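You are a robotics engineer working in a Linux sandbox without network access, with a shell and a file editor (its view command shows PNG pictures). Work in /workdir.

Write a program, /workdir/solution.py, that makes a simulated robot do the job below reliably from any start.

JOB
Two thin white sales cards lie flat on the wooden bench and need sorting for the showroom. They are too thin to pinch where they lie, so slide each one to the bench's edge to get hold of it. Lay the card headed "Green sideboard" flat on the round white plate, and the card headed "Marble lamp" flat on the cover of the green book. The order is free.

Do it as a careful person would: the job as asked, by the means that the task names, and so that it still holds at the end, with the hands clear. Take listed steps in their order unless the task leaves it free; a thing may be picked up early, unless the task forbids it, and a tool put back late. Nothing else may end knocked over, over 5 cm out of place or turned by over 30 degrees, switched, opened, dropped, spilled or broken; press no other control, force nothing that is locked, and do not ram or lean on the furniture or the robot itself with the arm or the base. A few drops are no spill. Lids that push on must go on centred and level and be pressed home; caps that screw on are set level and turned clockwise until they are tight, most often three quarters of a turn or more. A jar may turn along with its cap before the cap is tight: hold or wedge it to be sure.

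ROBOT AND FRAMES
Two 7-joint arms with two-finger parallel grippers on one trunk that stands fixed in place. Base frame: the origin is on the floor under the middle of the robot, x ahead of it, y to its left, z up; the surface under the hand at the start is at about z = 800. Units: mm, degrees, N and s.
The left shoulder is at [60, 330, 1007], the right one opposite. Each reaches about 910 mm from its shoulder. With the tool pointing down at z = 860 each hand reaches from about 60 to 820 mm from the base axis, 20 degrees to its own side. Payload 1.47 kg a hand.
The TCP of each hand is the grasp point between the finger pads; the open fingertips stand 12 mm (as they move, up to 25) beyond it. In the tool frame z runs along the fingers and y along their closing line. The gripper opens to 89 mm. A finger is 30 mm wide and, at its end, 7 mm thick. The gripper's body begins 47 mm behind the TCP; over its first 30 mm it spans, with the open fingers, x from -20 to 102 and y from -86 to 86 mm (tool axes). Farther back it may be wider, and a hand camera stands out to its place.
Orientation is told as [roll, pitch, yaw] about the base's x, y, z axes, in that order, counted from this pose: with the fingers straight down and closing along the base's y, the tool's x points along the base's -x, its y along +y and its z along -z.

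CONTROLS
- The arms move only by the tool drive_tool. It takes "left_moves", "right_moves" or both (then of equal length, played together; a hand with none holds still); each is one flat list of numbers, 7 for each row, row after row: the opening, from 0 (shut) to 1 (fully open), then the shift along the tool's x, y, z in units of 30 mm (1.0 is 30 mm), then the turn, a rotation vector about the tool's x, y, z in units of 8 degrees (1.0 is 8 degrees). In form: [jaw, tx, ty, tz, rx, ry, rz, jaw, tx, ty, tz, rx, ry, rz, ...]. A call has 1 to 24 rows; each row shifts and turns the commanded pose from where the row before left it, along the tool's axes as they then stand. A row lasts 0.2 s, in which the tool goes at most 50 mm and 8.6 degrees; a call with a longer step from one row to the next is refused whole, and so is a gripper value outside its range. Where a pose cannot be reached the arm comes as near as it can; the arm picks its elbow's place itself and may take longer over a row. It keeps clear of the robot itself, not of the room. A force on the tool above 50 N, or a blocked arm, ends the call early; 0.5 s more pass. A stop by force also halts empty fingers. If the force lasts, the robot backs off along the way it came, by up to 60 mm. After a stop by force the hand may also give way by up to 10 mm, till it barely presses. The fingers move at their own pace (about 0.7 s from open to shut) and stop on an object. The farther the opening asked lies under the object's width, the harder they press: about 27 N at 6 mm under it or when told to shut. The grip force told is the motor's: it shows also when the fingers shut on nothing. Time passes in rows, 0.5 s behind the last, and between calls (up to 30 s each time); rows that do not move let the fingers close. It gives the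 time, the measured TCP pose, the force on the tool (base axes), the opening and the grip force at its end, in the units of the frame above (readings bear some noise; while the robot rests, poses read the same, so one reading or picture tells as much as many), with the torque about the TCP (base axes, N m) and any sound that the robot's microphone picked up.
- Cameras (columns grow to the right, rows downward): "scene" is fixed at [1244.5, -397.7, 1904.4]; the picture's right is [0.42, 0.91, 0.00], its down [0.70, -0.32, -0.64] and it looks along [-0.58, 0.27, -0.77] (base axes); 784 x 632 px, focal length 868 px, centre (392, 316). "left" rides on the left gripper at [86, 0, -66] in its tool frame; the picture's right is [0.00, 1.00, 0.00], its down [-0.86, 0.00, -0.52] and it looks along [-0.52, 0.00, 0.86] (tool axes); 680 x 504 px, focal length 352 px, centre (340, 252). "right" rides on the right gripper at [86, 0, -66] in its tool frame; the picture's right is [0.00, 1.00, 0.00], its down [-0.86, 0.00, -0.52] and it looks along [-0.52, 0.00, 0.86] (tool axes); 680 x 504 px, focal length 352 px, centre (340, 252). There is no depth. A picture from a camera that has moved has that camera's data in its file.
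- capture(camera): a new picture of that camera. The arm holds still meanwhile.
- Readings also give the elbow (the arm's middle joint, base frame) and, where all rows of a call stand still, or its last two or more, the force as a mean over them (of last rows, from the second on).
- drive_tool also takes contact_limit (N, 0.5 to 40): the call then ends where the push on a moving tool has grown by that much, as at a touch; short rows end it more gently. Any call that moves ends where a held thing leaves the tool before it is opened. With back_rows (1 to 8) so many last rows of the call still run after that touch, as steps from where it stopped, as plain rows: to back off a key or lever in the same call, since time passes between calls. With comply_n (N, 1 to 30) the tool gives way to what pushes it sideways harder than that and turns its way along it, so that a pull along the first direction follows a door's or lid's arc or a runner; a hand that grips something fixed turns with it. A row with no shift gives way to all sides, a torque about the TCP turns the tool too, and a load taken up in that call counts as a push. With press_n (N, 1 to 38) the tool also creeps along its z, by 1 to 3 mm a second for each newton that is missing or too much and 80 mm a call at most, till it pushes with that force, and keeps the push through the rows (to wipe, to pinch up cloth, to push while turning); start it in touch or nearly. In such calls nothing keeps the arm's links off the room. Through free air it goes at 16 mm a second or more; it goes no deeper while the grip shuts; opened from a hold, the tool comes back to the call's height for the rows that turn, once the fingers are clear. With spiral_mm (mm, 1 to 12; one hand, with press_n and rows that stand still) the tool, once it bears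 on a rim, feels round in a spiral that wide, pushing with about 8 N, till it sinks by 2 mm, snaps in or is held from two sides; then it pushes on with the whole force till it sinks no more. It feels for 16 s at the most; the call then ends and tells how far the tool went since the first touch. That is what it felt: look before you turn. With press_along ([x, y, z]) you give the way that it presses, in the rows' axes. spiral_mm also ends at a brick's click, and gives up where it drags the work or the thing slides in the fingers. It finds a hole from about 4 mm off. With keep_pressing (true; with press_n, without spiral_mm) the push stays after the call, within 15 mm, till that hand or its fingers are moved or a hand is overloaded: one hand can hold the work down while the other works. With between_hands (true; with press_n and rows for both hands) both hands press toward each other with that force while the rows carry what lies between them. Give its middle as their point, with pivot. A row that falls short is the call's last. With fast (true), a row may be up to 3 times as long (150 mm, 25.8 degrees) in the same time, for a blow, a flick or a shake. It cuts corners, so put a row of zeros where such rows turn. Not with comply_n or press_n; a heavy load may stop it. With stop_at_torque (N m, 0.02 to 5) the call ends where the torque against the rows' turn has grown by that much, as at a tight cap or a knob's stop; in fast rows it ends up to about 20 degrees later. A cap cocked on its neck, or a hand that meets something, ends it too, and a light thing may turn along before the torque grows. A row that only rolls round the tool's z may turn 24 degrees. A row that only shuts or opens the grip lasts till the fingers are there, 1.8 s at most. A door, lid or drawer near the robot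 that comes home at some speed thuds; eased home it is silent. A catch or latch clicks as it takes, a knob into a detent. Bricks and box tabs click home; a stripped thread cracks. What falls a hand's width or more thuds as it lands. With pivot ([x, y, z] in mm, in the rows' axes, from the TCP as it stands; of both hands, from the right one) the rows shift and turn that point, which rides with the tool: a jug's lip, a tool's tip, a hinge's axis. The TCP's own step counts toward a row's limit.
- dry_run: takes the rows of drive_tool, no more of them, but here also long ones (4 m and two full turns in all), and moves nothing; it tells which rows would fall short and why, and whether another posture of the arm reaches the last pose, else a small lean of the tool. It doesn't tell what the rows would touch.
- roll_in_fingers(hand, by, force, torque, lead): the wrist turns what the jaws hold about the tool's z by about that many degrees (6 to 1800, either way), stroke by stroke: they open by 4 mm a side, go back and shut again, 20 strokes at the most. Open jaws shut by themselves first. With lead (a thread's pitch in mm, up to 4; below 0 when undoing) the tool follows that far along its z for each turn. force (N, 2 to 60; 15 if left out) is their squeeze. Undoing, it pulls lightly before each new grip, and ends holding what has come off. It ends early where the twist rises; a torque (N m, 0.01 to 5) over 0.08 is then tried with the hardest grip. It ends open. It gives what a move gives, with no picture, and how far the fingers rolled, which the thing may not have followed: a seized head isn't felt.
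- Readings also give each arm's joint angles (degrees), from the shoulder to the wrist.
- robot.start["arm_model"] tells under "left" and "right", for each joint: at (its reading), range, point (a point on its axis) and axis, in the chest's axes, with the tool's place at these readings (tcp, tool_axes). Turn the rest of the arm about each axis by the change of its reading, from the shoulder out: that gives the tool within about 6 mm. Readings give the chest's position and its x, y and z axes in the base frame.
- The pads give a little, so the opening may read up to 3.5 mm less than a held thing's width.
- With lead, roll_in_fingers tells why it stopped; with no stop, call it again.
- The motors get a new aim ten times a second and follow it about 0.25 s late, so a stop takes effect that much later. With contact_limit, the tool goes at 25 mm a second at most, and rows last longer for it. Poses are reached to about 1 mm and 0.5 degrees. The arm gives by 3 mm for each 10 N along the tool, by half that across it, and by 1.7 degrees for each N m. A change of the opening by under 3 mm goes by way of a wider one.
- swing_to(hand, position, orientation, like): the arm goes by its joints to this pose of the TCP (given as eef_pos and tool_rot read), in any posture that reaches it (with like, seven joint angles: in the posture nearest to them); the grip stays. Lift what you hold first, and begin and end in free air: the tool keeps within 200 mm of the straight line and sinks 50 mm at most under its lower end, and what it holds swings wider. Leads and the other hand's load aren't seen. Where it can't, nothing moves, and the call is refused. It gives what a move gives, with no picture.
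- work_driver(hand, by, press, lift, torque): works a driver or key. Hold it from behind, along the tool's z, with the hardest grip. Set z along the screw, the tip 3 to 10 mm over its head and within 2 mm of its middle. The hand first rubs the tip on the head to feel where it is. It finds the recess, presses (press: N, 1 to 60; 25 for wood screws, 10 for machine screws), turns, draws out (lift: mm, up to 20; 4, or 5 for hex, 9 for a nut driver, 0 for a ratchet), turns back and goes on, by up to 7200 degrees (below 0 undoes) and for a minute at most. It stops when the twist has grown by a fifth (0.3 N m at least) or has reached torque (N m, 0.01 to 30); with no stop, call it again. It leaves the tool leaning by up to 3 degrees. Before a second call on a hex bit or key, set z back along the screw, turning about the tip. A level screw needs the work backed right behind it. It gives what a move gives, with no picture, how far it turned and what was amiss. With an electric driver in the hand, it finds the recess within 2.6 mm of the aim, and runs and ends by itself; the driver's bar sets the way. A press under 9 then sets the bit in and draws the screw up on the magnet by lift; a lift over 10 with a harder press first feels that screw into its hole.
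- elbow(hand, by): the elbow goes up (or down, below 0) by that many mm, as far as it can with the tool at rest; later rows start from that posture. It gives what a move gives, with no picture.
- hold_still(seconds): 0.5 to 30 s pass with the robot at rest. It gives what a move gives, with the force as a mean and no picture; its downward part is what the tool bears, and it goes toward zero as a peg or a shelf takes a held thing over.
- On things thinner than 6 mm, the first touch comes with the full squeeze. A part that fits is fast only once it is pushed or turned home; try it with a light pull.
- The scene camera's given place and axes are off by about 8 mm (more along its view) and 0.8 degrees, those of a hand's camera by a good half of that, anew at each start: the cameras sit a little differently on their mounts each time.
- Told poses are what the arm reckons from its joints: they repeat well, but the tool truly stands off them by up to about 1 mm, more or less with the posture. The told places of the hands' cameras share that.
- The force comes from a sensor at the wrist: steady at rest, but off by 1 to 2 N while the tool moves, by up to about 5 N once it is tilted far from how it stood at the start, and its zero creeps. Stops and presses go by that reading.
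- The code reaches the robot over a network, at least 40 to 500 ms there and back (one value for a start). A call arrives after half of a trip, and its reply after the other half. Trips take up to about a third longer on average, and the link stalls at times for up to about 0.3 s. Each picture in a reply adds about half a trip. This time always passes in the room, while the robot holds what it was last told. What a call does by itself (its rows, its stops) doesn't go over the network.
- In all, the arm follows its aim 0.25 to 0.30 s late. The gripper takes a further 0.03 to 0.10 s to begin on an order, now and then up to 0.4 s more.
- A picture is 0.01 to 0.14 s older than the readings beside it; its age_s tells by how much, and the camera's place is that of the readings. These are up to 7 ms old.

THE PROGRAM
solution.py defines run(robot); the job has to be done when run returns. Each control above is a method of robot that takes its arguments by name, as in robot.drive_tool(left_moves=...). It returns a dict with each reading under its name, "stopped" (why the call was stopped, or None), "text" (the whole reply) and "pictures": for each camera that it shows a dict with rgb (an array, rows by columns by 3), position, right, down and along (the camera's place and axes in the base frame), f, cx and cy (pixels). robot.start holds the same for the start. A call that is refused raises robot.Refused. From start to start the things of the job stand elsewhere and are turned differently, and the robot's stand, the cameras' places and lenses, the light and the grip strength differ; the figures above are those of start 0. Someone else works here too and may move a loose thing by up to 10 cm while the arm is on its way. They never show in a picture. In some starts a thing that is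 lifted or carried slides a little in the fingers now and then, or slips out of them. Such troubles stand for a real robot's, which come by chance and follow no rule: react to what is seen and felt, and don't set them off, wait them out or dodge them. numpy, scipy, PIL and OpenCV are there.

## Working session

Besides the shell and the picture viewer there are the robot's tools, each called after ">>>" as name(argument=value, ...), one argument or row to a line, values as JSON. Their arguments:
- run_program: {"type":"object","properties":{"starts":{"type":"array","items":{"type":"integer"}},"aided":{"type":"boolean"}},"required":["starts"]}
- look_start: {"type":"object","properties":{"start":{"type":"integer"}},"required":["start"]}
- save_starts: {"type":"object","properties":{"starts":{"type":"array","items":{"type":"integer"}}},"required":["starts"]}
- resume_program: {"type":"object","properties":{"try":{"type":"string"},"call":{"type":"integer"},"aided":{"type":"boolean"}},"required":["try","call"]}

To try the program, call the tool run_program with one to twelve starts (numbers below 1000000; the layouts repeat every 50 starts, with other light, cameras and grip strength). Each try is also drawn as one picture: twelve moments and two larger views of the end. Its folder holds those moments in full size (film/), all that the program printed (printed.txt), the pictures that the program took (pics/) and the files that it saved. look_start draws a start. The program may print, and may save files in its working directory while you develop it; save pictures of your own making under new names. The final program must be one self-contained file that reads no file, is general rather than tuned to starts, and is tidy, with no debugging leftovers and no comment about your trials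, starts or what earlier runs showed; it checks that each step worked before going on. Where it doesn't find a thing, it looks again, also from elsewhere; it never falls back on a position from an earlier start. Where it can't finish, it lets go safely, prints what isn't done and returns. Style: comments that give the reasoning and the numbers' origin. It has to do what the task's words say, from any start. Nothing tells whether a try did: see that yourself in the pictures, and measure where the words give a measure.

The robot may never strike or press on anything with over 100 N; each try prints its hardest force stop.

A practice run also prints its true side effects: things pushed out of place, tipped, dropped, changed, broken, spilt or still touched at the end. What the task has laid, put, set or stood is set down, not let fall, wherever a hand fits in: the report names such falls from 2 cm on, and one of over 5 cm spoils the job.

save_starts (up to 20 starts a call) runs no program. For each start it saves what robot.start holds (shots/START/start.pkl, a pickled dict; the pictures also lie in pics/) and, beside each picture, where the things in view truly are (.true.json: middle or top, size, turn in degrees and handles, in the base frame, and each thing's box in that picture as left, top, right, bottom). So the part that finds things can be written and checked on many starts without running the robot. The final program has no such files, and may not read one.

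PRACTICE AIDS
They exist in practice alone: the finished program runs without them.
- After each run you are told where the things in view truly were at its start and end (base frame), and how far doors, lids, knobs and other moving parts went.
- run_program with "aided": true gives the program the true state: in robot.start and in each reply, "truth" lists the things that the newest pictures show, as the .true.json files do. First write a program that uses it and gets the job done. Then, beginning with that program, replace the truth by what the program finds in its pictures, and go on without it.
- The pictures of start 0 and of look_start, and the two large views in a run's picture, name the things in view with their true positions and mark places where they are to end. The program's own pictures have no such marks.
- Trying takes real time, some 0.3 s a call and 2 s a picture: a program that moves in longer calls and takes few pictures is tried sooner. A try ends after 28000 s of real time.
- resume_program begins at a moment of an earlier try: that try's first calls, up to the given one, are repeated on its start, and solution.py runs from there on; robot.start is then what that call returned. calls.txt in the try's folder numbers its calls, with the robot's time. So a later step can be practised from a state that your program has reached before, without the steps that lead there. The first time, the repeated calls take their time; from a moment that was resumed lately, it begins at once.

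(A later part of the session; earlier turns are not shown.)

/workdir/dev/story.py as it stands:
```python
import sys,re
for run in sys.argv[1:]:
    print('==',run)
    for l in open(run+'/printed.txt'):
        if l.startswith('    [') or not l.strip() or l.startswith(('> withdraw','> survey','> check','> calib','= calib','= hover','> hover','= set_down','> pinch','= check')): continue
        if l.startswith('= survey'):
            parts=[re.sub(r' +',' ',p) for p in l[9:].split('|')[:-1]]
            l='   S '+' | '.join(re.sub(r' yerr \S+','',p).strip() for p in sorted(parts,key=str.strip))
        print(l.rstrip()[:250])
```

View /workdir/runs/026_start66/film.png

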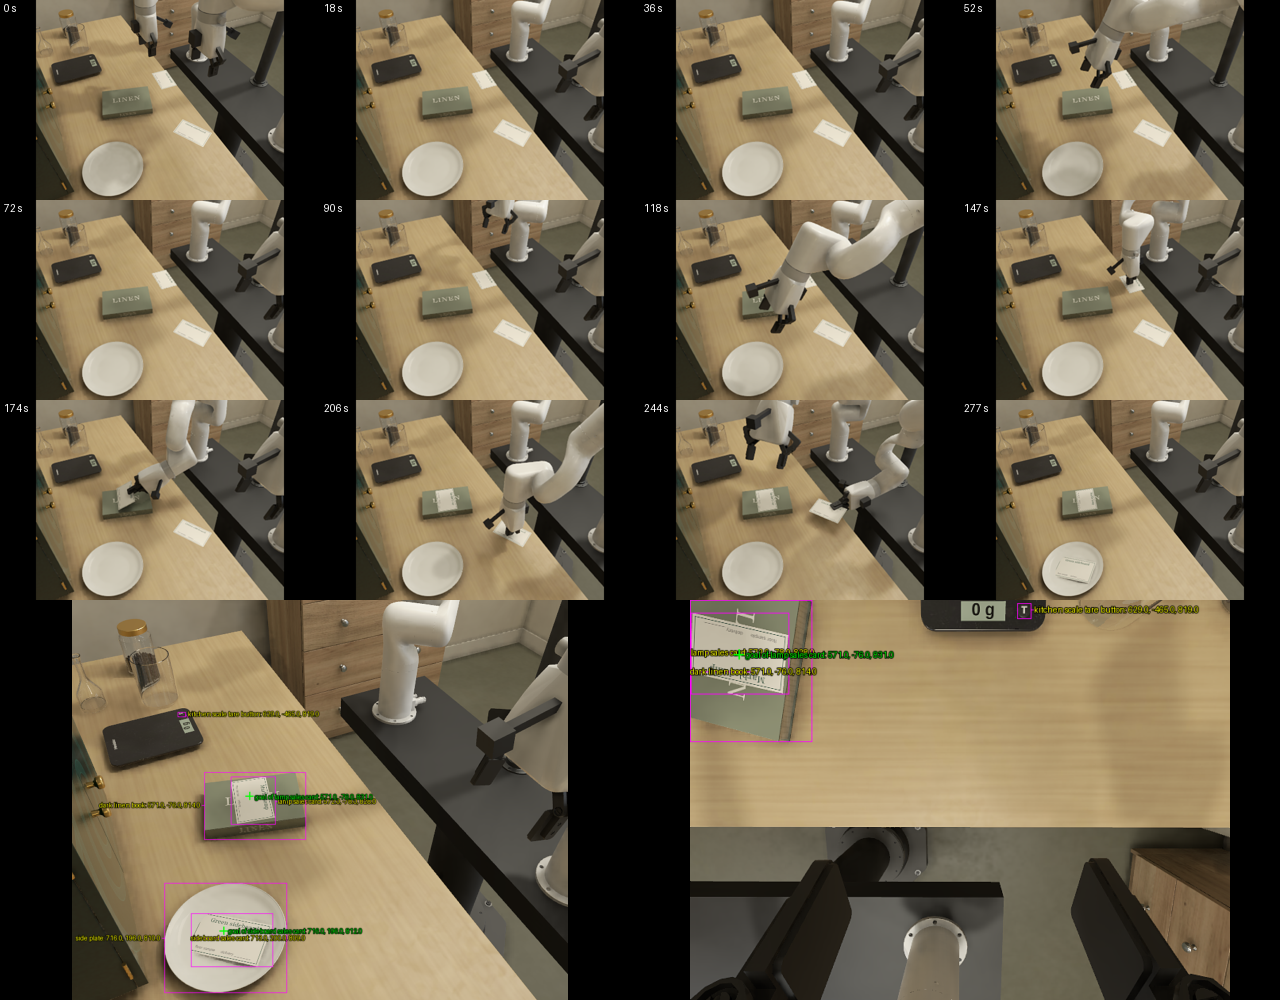

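```bash
cd /workdir && cp solution.py dev/good_026.py && ls runs | tail -30 && cat dev/t_one.py dev/rp.py && python3 dev/story.py runs/021_start6 runs/021_start18 runs/021_start16
```

```text
016_start5
017_start5
018_start10
018_start11
018_start12
018_start13
018_start14
018_start8
019_start13
019_start14
019_start15
019_start16
019_start17
019_start18
019_start7
020_start65
021_start13
021_start15
021_start16
021_start18
021_start3
021_start6
022_start10
023_start10
024_start10
025_start10
026_start115
026_start17
026_start66
026_start68
# t_one.py RUN picnum... : what the card detector makes of pictures (no log.pkl needed)
exec(open('dev/rp.py').read())
run=sys.argv[1]
wood={c:wood_tone(pic(f'{run}/pics/000_{c}.png')['rgb']) for c in ('left','right')}
ims=[]
for n in sys.argv[2:]:
    f=glob.glob(f'{run}/pics/{n}_*.png')[0]; c=f.split('_')[-1][:-4]
    p=pic(f); v=View(p,wood[c],np.zeros(6))
    cam=v.camera(); pt=cam.at+cam.axes[:,2]*(800-cam.at[2])/cam.axes[2,2]
    im=p['rgb'][:,:,::-1].copy()
    print(f,'cam',cam.at,'wood',wood[c].round(2).tolist())
    for h in (3,22):
        pl=Pose(np.array([pt[0],pt[1],800+h]),np.eye(3))
        for g in propose(v,'card',pl,np.array([330.,330]),4):
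            ft=fit(v,'card',g); print('  ',h,g.at,'->',ft.pose.at,f'tilt {tilt_of(ft.pose):.1f} seen {ft.seen:.2f}',read_heading(v,ft.pose))
            for q in ft.pixels: cv2.circle(im,tuple(np.rint(q).astype(int)),1,(0,0,255),-1)
    lay=(np.dstack([v.white,v.green,v.wood])*255).astype(np.uint8)
    ims.append(np.hstack([im,lay]))
cv2.imwrite('dev/a.jpg',np.vstack(ims))
# replay helper: views of a run
import sys,json,glob,pickle,os
exec(open('dev/p_head.py').read()+open('dev/p_see.py').read())
np.set_printoptions(precision=1,suppress=True,linewidth=200)
def pic(f):
    d=json.load(open(f[:-4]+'.json')); d['rgb']=cv2.imread(f)[:,:,::-1].copy(); return d
def views(run):
    log=pickle.load(open(run+'/log.pkl','rb'))
    fs=[f for f in sorted(glob.glob(run+'/pics/*.png')) if not os.path.basename(f).startswith('000')]
    assert len(fs)==len(log),(len(fs),len(log))
    wood={c:wood_tone(pic(f'{run}/pics/000_{c}.png')['rgb']) for c in ('left','right')}
    out=[]
    for f,(n,c,T,m) in zip(fs,log):
        p=pic(f); v=View(p,wood[c],m[c]); v.file=f; v.n=n; v.cam=c; v.T=T; v.rgb=p['rgb']; v.final=log[-1][3][c]; out.append(v)
    return out
== runs/021_start6
   S Green [384. 296.6 810.4] err [ 4. 1.6 10.4] tilt 1.2/0 | Marbl [ 475.5 -226.5 811.6] err [ 1.5 5.5 11.6] tilt 1.2/0 | book [ 690.8 -110.8 835.5] err [2.8 5.2 7.5] tilt 0.0/0 | plate [653.9 264.6 825. ] err [3.9 2.6 5. ]
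   S Green [379.2 295.3 801.4] err [-0.8 0.3 1.4] tilt 2.0/0 | Marbl [ 473.9 -231.4 801.2] err [-0.1 0.6 1.2] tilt 2.9/0 | book [ 688.3 -115.6 825.3] err [ 0.3 0.4 -2.7] tilt 0.0/0 | plate [649.5 261.7 820.9] err [-0.5 -0.3 0.9]
> slide Marble lamp
= slide Marbl [ 334.1 -106.2  799.9] err [ 1.1  1.8 -0.1] yerr 0.2 tilt 0.1/0 edge [ 319.8 -123.6  800.9]
Looking INJECTED drop right 5
Looking again: the card slipped out of the fingers
   S Green [379.4 295.3 801.3] err [-0.6 0.3 1.3] tilt 2.0/0 | Marbl [ 548.2 -113.3 812.6] err [ 2.2 -1.3 -4.4] tilt 0.4/27 | book [ 688.4 -115.7 824.9] err [ 0.4 0.3 -3.1] tilt 0.0/0 | plate [649.4 261.9 820.9] err [-0.6 -0.1 0.9]
> slide Green sideboard
= slide Green [333.2 122.8 799.7] err [-0.8 -0.2 -0.3] yerr 0.0 tilt 0.4/0 edge [318.4 126.2 800.9]
Looking INJECTED drop left 42
Looking again: the card slipped out of the fingers
   S Green [524.7 210.3 814.6] err [-0.3 -0.7 1.6] tilt 11.5/12 | Marbl [ 548.4 -113.8 808.3] err [ 2.4 -1.8 -8.7] tilt 6.3/27 | book [ 688.2 -115.4 824.8] err [ 0.2 0.6 -3.2] tilt 0.0/0 | plate [649. 261.7 820.9] err [-1. -0.3 0.9]
> set_right Green sideboard
> push Green sideboard plate
   S Green [516.5 207.6 812.1] err [-0.5 0.6 0.1] tilt 12.5/14 | Marbl [ 548.6 -114. 808.8] err [ 2.6 -2. -8.2] tilt 6.8/27 | book [ 688.3 -115.6 825.2] err [ 0.3 0.4 -2.8] tilt 0.0/0 | plate [649. 261.9 820.9] err [-1. -0.1 0.9]
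> set_right Green sideboard
> push Green sideboard plate
   S Green [512.9 201.5 802.3] err [-1.1 0.5 2.3] tilt 1.8/0 | Marbl [ 548.4 -114. 808.7] err [ 2.4 -2. -8.3] tilt 7.1/27 | book [ 688.4 -115.7 825.2] err [ 0.4 0.3 -2.8] tilt 0.0/0 | plate [647.5 266.1 820.9] err [-0.5 0.1 0.9]
> set_right Marble lamp
> push Marble lamp book
   S Green [512.9 201.2 802.2] err [-1.1 0.2 2.2] tilt 1.9/0 | Marbl [ 570.7 -126.9 812.7] err [ 1.7 -0.9 -5.3] tilt 4.0/27 | book [ 708.6 -121.6 824.8] err [ 0.6 0.4 -3.2] tilt 0.0/0 | plate [647.4 266.1 820.9] err [-0.6 0.1 0.9]
> slide Marble lamp
Looking again: "Marble lamp" is not under the fingertips
   S Green [513.3 201.3 802. ] err [-0.7 0.3 2. ] tilt 1.9/0 | Marbl [ 570.1 -127.4 809.2] err [ 2.1 -1.4 -7.8] tilt 4.3/27 | book [ 708.8 -121.4 825.1] err [ 0.8 0.6 -2.9] tilt 0.0/0 | plate [647.2 266. 820.9] err [-0.8 -0. 0.9]
> slide Green sideboard
= slide Green [349.6 105.6 799.9] err [-1.4  0.6 -0.1] yerr 0.6 tilt 0.5/0 edge [318.6  87.5 800.9]
> set_down left plate  28.778589593644416
   S Green [642.7 274.1 811.7] err [-1.3 -0.9 1.7] tilt 3.8/3 | Marbl [ 570.2 -127.5 810. ] err [ 2.2 -1.5 -7. ] tilt 7.5/27 | book [ 708.3 -121.7 824.9] err [ 0.3 0.3 -3.1] tilt 0.0/0 | plate [646.7 265.9 820.9] err [-1.3 -0.1 0.9]
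> set_right Marble lamp
> push Marble lamp book
Looking again: not found: the book
   S Green [643.3 274.6 812.5] err [-0.7 -0.4 2.5] tilt 4.7/3 | Marbl [ 596.8 -140.4 820.6] err [-0.2 0.6 0.6] tilt 31.3/32 | book [ 728. -126.8 824.8] err [ 0. 0.2 -3.2] tilt 0.0/0 | plate [647.2 266.3 820.9] err [-0.8 0.3 0.9]
> set_right Marble lamp
> push Marble lamp book
   S Green [643.2 274.6 812.4] err [-0.8 -0.4 2.4] tilt 4.6/3 | Marbl [ 574.6 -128.6 801.9] err [0.6 0.4 1.9] tilt 2.1/0 | book [ 727.8 -126.2 824.7] err [-0.2 0.8 -3.3] tilt 0.0/0 | plate [647. 266.4 820.9] err [-1. 0.4 0.9]
> slide Marble lamp
= slide Marbl [ 333.8 -104.8  799.7] err [ 0.8  2.2 -0.3] yerr -0.4 tilt 0.1/0 edge [ 318.8 -155.2  800.9]
> set_down right book  -3.0270607358042234
   S Green [643.3 274.6 812.5] err [-0.7 -0.4 2.5] tilt 4.6/3 | Marbl [ 727.2 -132.6 829.1] err [-0.8 1.4 1.1] tilt 2.0/0 | book [ 728.4 -126.5 824.9] err [ 0.4 0.5 -3.1] tilt 0.0/0 | plate [647.1 266.4 820.9] err [-0.9 0.4 0.9]
> set_right Marble lamp
> slide Marble lamp
= slide Marbl [ 730.8 -127.1  828.2] err [0.8 0.9 0.2] yerr 0.2 tilt 0.8/0 edge [ 318.8 -155.2  800.9]
   S Green [643.3 274.5 812.5] err [-0.7 -0.5 2.5] tilt 4.6/3 | Marbl [ 729.7 -126.8 829.1] err [-0.3 1.2 1.1] tilt 2.3/0 | book [ 728. -126.3 824.9] err [-0. 0.7 -3.1] tilt 0.0/0 | plate [647.2 266.2 820.9] err [-0.8 0.2 0.9]
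"Green sideboard" lies on the plate.
"Marble lamp" lies on the book.
== runs/021_start18
   S Green [453.2 148.5 803.2] err [-6.8 -4.5 3.2] tilt 2.2/0 | Marbl [ 323.5 -186.3 804.2] err [ 2.5 -0.3 4.2] tilt 1.6/0 | book [ 573.2 -227.3 828.5] err [ 2.2 -0.3 0.5] tilt 0.0/0 | plate [683.7 88.6 829.2] err [-7.3 0.6 9.2]
   S Green [460.8 153. 802. ] err [ 0.8 -0. 2. ] tilt 2.2/0 | Marbl [ 320.6 -185.4 802.5] err [-0.4 0.6 2.5] tilt 2.0/0 | book [ 570.8 -227.5 826.2] err [-0.2 -0.5 -1.8] tilt 0.0/0 | plate [691.6 88. 821. ] err [0.6 0. 1. ]
> slide Marble lamp
Looking again: "Marble lamp" is not under the fingertips
   S Green [461. 153.2 801.8] err [1. 0.2 1.8] tilt 2.2/0 | Marbl [ 352.2 -240.8 801.2] err [0.2 1.2 1.2] tilt 1.7/0 | book [ 570.7 -226.7 826.4] err [-0.3 0.3 -1.6] tilt 0.0/0 | plate [691.6 87.8 821. ] err [ 0.6 -0.2 1. ]
> slide Marble lamp
= slide Marbl [ 302.7 -122.8  800.5] err [-0.3  0.2  0.5] yerr 0.4 tilt 0.6/0 edge [ 268.8 -111.3  801.3]
Looking INJECTED drop right -8
Looking again: the card slipped out of the fingers
   S Green [460.8 153. 801.7] err [0.8 0. 1.7] tilt 2.1/0 | Marbl [ 437.8 -170.3 808.8] err [ 0.8 -1.3 -7.2] tilt 3.8/24 | book [ 570.7 -226.6 826.1] err [-0.3 0.4 -1.9] tilt 0.0/0 | plate [691.6 87.9 821.1] err [ 0.6 -0.1 1.1]
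> slide Marble lamp
Looking again: the fingertips met something other than the card
   S Green [461. 153.1 802.1] err [1. 0.1 2.1] tilt 2.5/0 | Marbl [ 437.4 -170.2 808.4] err [ 0.4 -2.2 -7.6] tilt 9.8/24 | book [ 570.8 -226.8 825.9] err [-0.2 0.2 -2.1] tilt 0.0/0 | plate [691.7 88. 821. ] err [ 0.7 -0. 1. ]
> slide Green sideboard
= slide Green [307.5 105.4 799.1] err [ 0.5 -1.6 -0.9] yerr 0.0 tilt 0.5/0 edge [272.9 118.3 801.3]
Looking INJECTED drop left 28
Looking again: the card slipped out of the fingers
   S Green [561. 89.9 815.4] err [-0. 0.9 1.4] tilt 10.8/12 | Marbl [ 437.2 -170.2 807.2] err [ 0.2 -2.2 -8.8] tilt 8.2/24 | book [ 570.4 -226.6 826.2] err [-0.6 0.4 -1.8] tilt 0.0/0 | plate [691.3 87.5 821.2] err [ 0.3 -0.5 1.2]
> set_right Green sideboard
> push Green sideboard plate
   S Green [537.7 90.4 811.6] err [ 0.7 -0.6 0.6] tilt 8.1/10 | Marbl [ 437.6 -170.1 808.8] err [ 0.6 -2.1 -7.2] tilt 8.6/24 | book [ 570.7 -226.6 826.2] err [-0.3 0.4 -1.8] tilt 0.0/0 | plate [691.9 90.3 821.3] err [0.9 2.3 1.3]
> set_right Green sideboard
> push Green sideboard plate
   S Green [527.8 91.4 801.3] err [0.8 0.4 1.3] tilt 1.8/0 | Marbl [ 437.6 -170.1 806.6] err [ 0.6 -2.1 -9.4] tilt 7.5/24 | book [ 570.8 -226.7 826.1] err [-0.2 0.3 -1.9] tilt 0.0/0 | plate [691.7 87.8 821.2] err [ 0.7 -0.2 1.2]
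> set_right Marble lamp
> push Marble lamp book
   S Green [527.6 91.5 801. ] err [0.6 0.5 1. ] tilt 2.1/0 | Marbl [ 439.7 -172.3 806.7] err [ 0.7 -2.3 -9.3] tilt 6.9/25 | book [ 571.6 -227.3 826.1] err [-0.4 0.7 -1.9] tilt 0.0/0 | plate [691.7 87.8 820.9] err [ 0.7 -0.2 0.9]
> set_right Marble lamp
> slide Marble lamp
Looking again: the fingertips met something other than the card
   S Green [527.6 91.3 800.9] err [0.6 0.3 0.9] tilt 2.1/0 | Marbl [ 440.2 -171.5 809.1] err [ 1.2 -1.5 -6.9] tilt 10.0/25 | book [ 571.6 -227.5 826. ] err [-0.4 0.5 -2. ] tilt 0.0/0 | plate [691.7 88.1 821. ] err [0.7 0.1 1. ]
> set_right Marble lamp
> push Marble lamp book
   S Green [527.5 91.4 801.1] err [0.5 0.4 1.1] tilt 2.2/0 | Marbl [ 444.7 -176.8 808. ] err [ 0.7 -1.8 -9. ] tilt 6.8/26 | book [ 574.2 -229.1 826.1] err [-0.8 0.9 -1.9] tilt 0.0/0 | plate [691.7 88.1 821. ] err [0.7 0.1 1. ]
> slide Green sideboard
= slide Green [291.6 105.7 798.8] err [ 1.6 -1.3 -1.2] yerr 0.3 tilt 0.5/0 edge [272.2 125.8 801.3]
> set_down left plate  14.045521346822571
   S Green [687.4 87.5 809.2] err [0.4 0.5 0.2] tilt 2.5/4 | Marbl [ 443.7 -174. 817.8] err [-0.3 1. 0.8] tilt 24.9/26 | book [ 574.4 -229.2 826.3] err [-0.6 0.8 -1.7] tilt 0.0/0 | plate [691.1 88. 820.8] err [ 0.1 -0. 0.8]
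> set_right Marble lamp
> push Marble lamp book
   S Green [687.7 87.5 809.3] err [0.7 0.5 0.3] tilt 1.7/4 | Marbl [ 434. -159.7 802.8] err [-0. 0.3 2.8] tilt 2.0/0 | book [ 574.6 -229.2 826. ] err [-0.4 0.8 -2. ] tilt 0.0/0 | plate [691.5 88. 820.8] err [0.5 0. 0.8]
> slide Marble lamp
= slide Marbl [ 299.8 -102.3  800.4] err [-0.2  0.7  0.4] yerr 0.4 tilt 0.6/0 edge [269.  -89.7 801.3]
> set_down right book  -8.91802796877882
   S Green [687.8 87.5 809.6] err [0.8 0.5 0.6] tilt 1.4/4 | Marbl [ 569.3 -227.9 830.8] err [-0.7 1.1 2.8] tilt 1.2/0 | book [ 575.5 -228.5 825. ] err [ 0.5 1.5 -3. ] tilt 0.0/0 | plate [691.7 88. 821.1] err [0.7 0. 1.1]
> set_right Marble lamp
> slide Marble lamp
= slide Marbl [ 577.4 -229.   828.3] err [ 0.4 -0.   0.3] yerr 0.3 tilt 0.4/0 edge [269.  -89.7 801.3]
   S Green [687.7 87.5 809.4] err [0.7 0.5 0.4] tilt 1.4/4 | Marbl [ 576.1 -228.1 830.4] err [-0.9 0.9 2.4] tilt 1.6/0 | book [ 574.3 -229.1 826.3] err [-0.7 0.9 -1.7] tilt 0.0/0 | plate [691.6 88.1 821.1] err [0.6 0.1 1.1]
"Green sideboard" lies on the plate.
"Marble lamp" lies on the book.
== runs/021_start16
   S Green [398.1 172.5 804.2] err [ 1.1 -1.5 4.2] tilt 2.6/0 | Marbl [ 353.3 -159.2 797.4] err [-1.7 0.8 -2.6] tilt 1.8/0 | book [569.4 -75.4 821.1] err [-1.6 0.6 -6.9] tilt 0.0/0 | plate [714. 196.1 832.2] err [-2. 0.1 12.2]
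   S Green [396.6 173.8 801.1] err [-0.4 -0.2 1.1] tilt 2.1/0 | Marbl [ 355.1 -159.4 801. ] err [0.1 0.6 1. ] tilt 2.4/0 | book [570.9 -75.7 824.6] err [-0.1 0.3 -3.4] tilt 0.0/0 | plate [715.5 195.6 820.5] err [-0.5 -0.4 0.5]
> slide Marble lamp
= slide Marbl [ 337.7 -123.1  798.8] err [-0.3  0.9 -1.2] yerr -0.1 tilt 0.3/0 edge [ 320.5 -163.4  800.4]
Looking INJECTED drop right 28
Looking again: the card slipped out of the fingers
   S Green [396.5 173. 801. ] err [-0.5 -1. 1. ] tilt 2.2/0 | Marbl [ 424.2 -113.8 815.3] err [0.2 0.2 0.3] tilt 20.9/23 | book [571.5 -75.8 824.9] err [ 0.5 0.2 -3.1] tilt 0.0/0 | plate [715.4 195.5 820.4] err [-0.6 -0.5 0.4]
> set_right Marble lamp
> push Marble lamp book
   S Green [396.8 173.4 801.5] err [-0.2 -0.6 1.5] tilt 2.1/0 | Marbl [389.5 -61.9 802.1] err [0.5 0.1 2.1] tilt 1.9/0 | book [571.1 -75.8 824.9] err [ 0.1 0.2 -3.1] tilt 0.0/0 | plate [715.1 194.9 820.4] err [-0.9 -1.1 0.4]
> slide Marble lamp
= slide Marbl [ 332.7 -105.   798.8] err [-0.3  1.  -1.2] yerr 0.0 tilt 0.3/0 edge [ 316.8 -201.2  800.4]
> set_down right book  -5.555016066911062
   S Green [400. 171.7 802.3] err [ 3. -2.3 2.3] tilt 0.6/0 | Marbl [569.9 -78.7 828.1] err [-0.1 0.3 0.1] tilt 1.9/0 | book [571.3 -75.8 824.7] err [ 0.3 0.2 -3.3] tilt 0.0/0 | plate [715.3 195.4 820.5] err [-0.7 -0.6 0.5]
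> slide Green sideboard
= slide Green [336.2 105.3 799.2] err [ 0.2 -0.7 -0.8] yerr 0.9 tilt 0.3/0 edge [319.2  15.9 800.4]
Looking INJECTED drop left -25
Looking again: the card slipped out of the fingers
   S Green [633.1 179.5 820.8] err [-0.9 -0.5 0.8] tilt 1.8/0 | Marbl [569.7 -78.6 828.4] err [-0.3 0.4 0.4] tilt 2.2/0 | book [570.9 -75.7 824.8] err [-0.1 0.3 -3.2] tilt 0.0/0 | plate [715.5 195.7 820.5] err [-0.5 -0.3 0.5]
> set_right Green sideboard
> slide Green sideboard
Looking again: "Green sideboard" is not under the fingertips
   S Green [655.6 184. 818.5] err [-0.4 -1. 1.5] tilt 8.4/8 | Marbl [569.7 -78.7 828.2] err [-0.3 0.3 0.2] tilt 2.4/0 | book [570.9 -75.9 824.6] err [-0.1 0.1 -3.4] tilt 0.0/0 | plate [715.6 196.1 820.5] err [-0.4 0.1 0.5]
> set_right Green sideboard
> push Green sideboard plate
   S Green [660.4 183.4 818.2] err [-0.6 -0.6 2.2] tilt 8.4/7 | Marbl [570.1 -78.7 828.6] err [0.1 0.3 0.6] tilt 2.3/0 | book [571.3 -75.9 825.1] err [ 0.3 0.1 -2.9] tilt 0.0/0 | plate [715.1 196.2 820.5] err [-0.9 0.2 0.5]
> set_right Green sideboard
> push Green sideboard plate
   S Green [663.4 184.4 817.5] err [-0.6 -0.6 1.5] tilt 8.4/7 | Marbl [570.2 -78.7 828.3] err [0.2 0.3 0.3] tilt 2.3/0 | book [571.4 -75.9 824.7] err [ 0.4 0.1 -3.3] tilt 0.0/0 | plate [715.3 196.4 820.4] err [-0.7 0.4 0.4]
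> set_right Green sideboard
> push Green sideboard plate
   S Green [663.9 184.1 817.2] err [-0.1 -0.9 1.2] tilt 8.3/7 | Marbl [570.1 -78.8 828.5] err [0.1 0.2 0.5] tilt 2.4/0 | book [571.3 -75.9 825. ] err [ 0.3 0.1 -3. ] tilt 0.0/0 | plate [715.3 195.9 820.5] err [-0.7 -0.1 0.5]
> set_right Green sideboard
> push Green sideboard plate
   S Green [664.2 184.8 817.5] err [ 0.2 -0.2 1.5] tilt 8.4/7 | Marbl [570.2 -78.6 828.8] err [0.2 0.4 0.8] tilt 2.3/0 | book [571.3 -75.7 825.2] err [ 0.3 0.3 -2.8] tilt 0.0/0 | plate [715.3 196.5 820.5] err [-0.7 0.5 0.5]
> set_right Green sideboard
> push Green sideboard plate
   S Green [664.7 184.9 817.3] err [-0.3 -0.1 1.3] tilt 8.4/7 | Marbl [570. -78.6 828.8] err [-0. 0.4 0.8] tilt 2.2/0 | book [571.1 -75.7 825.2] err [ 0.1 0.3 -2.8] tilt 0.0/0 | plate [715.4 196.4 820.4] err [-0.6 0.4 0.4]
> set_right Green sideboard
> push Green sideboard plate
   S Green [665.4 185. 817.4] err [-0.6 -0. 1.4] tilt 8.3/7 | Marbl [569.9 -78.6 828.3] err [-0.1 0.4 0.3] tilt 2.2/0 | book [571. -75.8 824.9] err [ 0. 0.2 -3.1] tilt 0.0/0 | plate [715.5 196.2 820.5] err [-0.5 0.2 0.5]
> set_right Green sideboard
> push Green sideboard plate
   S Green [666.1 185.1 817. ] err [ 0.1 -0.9 2. ] tilt 8.1/7 | Marbl [569.9 -78.5 828.4] err [-0.1 0.5 0.4] tilt 2.3/0 | book [571.1 -75.6 824.9] err [ 0.1 0.4 -3.1] tilt 0.0/0 | plate [715.1 195.9 820.4] err [-0.9 -0.1 0.4]
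> set_right Green sideboard
> slide Green sideboard
Looking again: "Green sideboard" is not under the fingertips
   S Green [667.6 185.9 817.3] err [-0.4 -1.1 2.3] tilt 8.1/7 | Marbl [570. -78.7 828.4] err [0. 0.3 0.4] tilt 2.4/0 | book [571.2 -75.9 824.9] err [ 0.2 0.1 -3.1] tilt 0.0/0 | plate [715.7 196.1 820.4] err [-1.3 -0.9 0.4]
> set_right Green sideboard
> slide Green sideboard
Looking again: "Green sideboard" is not under the fingertips
   S Green [668.7 186.4 816.9] err [-0.3 -0.6 1.9] tilt 8.1/7 | Marbl [570.2 -78.6 828.6] err [0.2 0.4 0.6] tilt 2.2/0 | book [571.3 -75.8 824.9] err [ 0.3 0.2 -3.1] tilt 0.0/0 | plate [715.8 196.1 820.4] err [-1.2 -0.9 0.4]
> set_right Green sideboard
> slide Green sideboard
Looking again: "Green sideboard" is not under the fingertips
   S Green [669.6 187.5 817.2] err [-0.4 -0.5 2.2] tilt 8.2/7 | Marbl [570.2 -78.8 828.5] err [0.2 0.2 0.5] tilt 2.1/0 | book [571.3 -76. 825. ] err [ 0.3 0. -3. ] tilt 0.0/0 | plate [716.1 196.4 820.4] err [-0.9 -0.6 0.4]
> set_right Green sideboard
> slide Green sideboard
Looking again: "Green sideboard" is not under the fingertips
   S Green [669.7 187.9 817. ] err [-0.3 -0.1 2. ] tilt 8.2/7 | Marbl [569.9 -78.5 828.4] err [-0.1 0.5 0.4] tilt 2.4/0 | book [571.1 -75.6 824.8] err [ 0.1 0.4 -3.2] tilt 0.0/0 | plate [716.3 196.4 820.5] err [-0.7 -0.6 0.5]
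> set_right Green sideboard
> slide Green sideboard
Looking again: "Green sideboard" is not under the fingertips
   S Green [670.9 188.2 816.9] err [-0.1 -0.8 1.9] tilt 8.3/7 | Marbl [569.9 -78.5 828.4] err [-0.1 0.5 0.4] tilt 2.1/0 | book [571. -75.7 824.9] err [ 0. 0.3 -3.1] tilt 0.0/0 | plate [716.3 196.3 820.4] err [-0.7 -0.7 0.4]
> set_right Green sideboard
> slide Green sideboard
Looking again: "Green sideboard" is not under the fingertips
   S Green [671.7 188.6 816.9] err [-0.3 -0.4 1.9] tilt 8.1/7 | Marbl [570.3 -78.6 828.4] err [0.3 0.4 0.4] tilt 2.4/0 | book [571.4 -75.7 824.8] err [ 0.4 0.3 -3.2] tilt 0.0/0 | plate [716.5 196.4 820.5] err [-1.5 -0.6 0.5]
> set_right Green sideboard
> slide Green sideboard
Looking again: "Green sideboard" is not under the fingertips
   S Green [672.4 189.3 817.1] err [-0.6 -0.7 2.1] tilt 8.2/7 | Marbl [570. -78.7 828.5] err [0. 0.3 0.5] tilt 2.3/0 | book [571.2 -75.8 825. ] err [ 0.2 0.2 -3. ] tilt 0.0/0 | plate [716.7 196.5 820.4] err [-1.3 -0.5 0.4]
> set_right Green sideboard
> slide Green sideboard
Looking again: "Green sideboard" is not under the fingertips
   S Green [672.9 189.7 816.8] err [-0.1 -1.3 1.8] tilt 8.2/7 | Marbl [569.9 -78.7 828.2] err [-0.1 0.3 0.2] tilt 2.3/0 | book [571. -75.9 824.7] err [-0. 0.1 -3.3] tilt 0.0/0 | plate [716.8 196.1 820.4] err [-1.2 -0.9 0.4]
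> set_right Green sideboard
> slide Green sideboard
Looking again: "Green sideboard" is not under the fingertips
NOT DONE: "Green sideboard" was not seen on the plate.
"Marble lamp" lies on the book.
```

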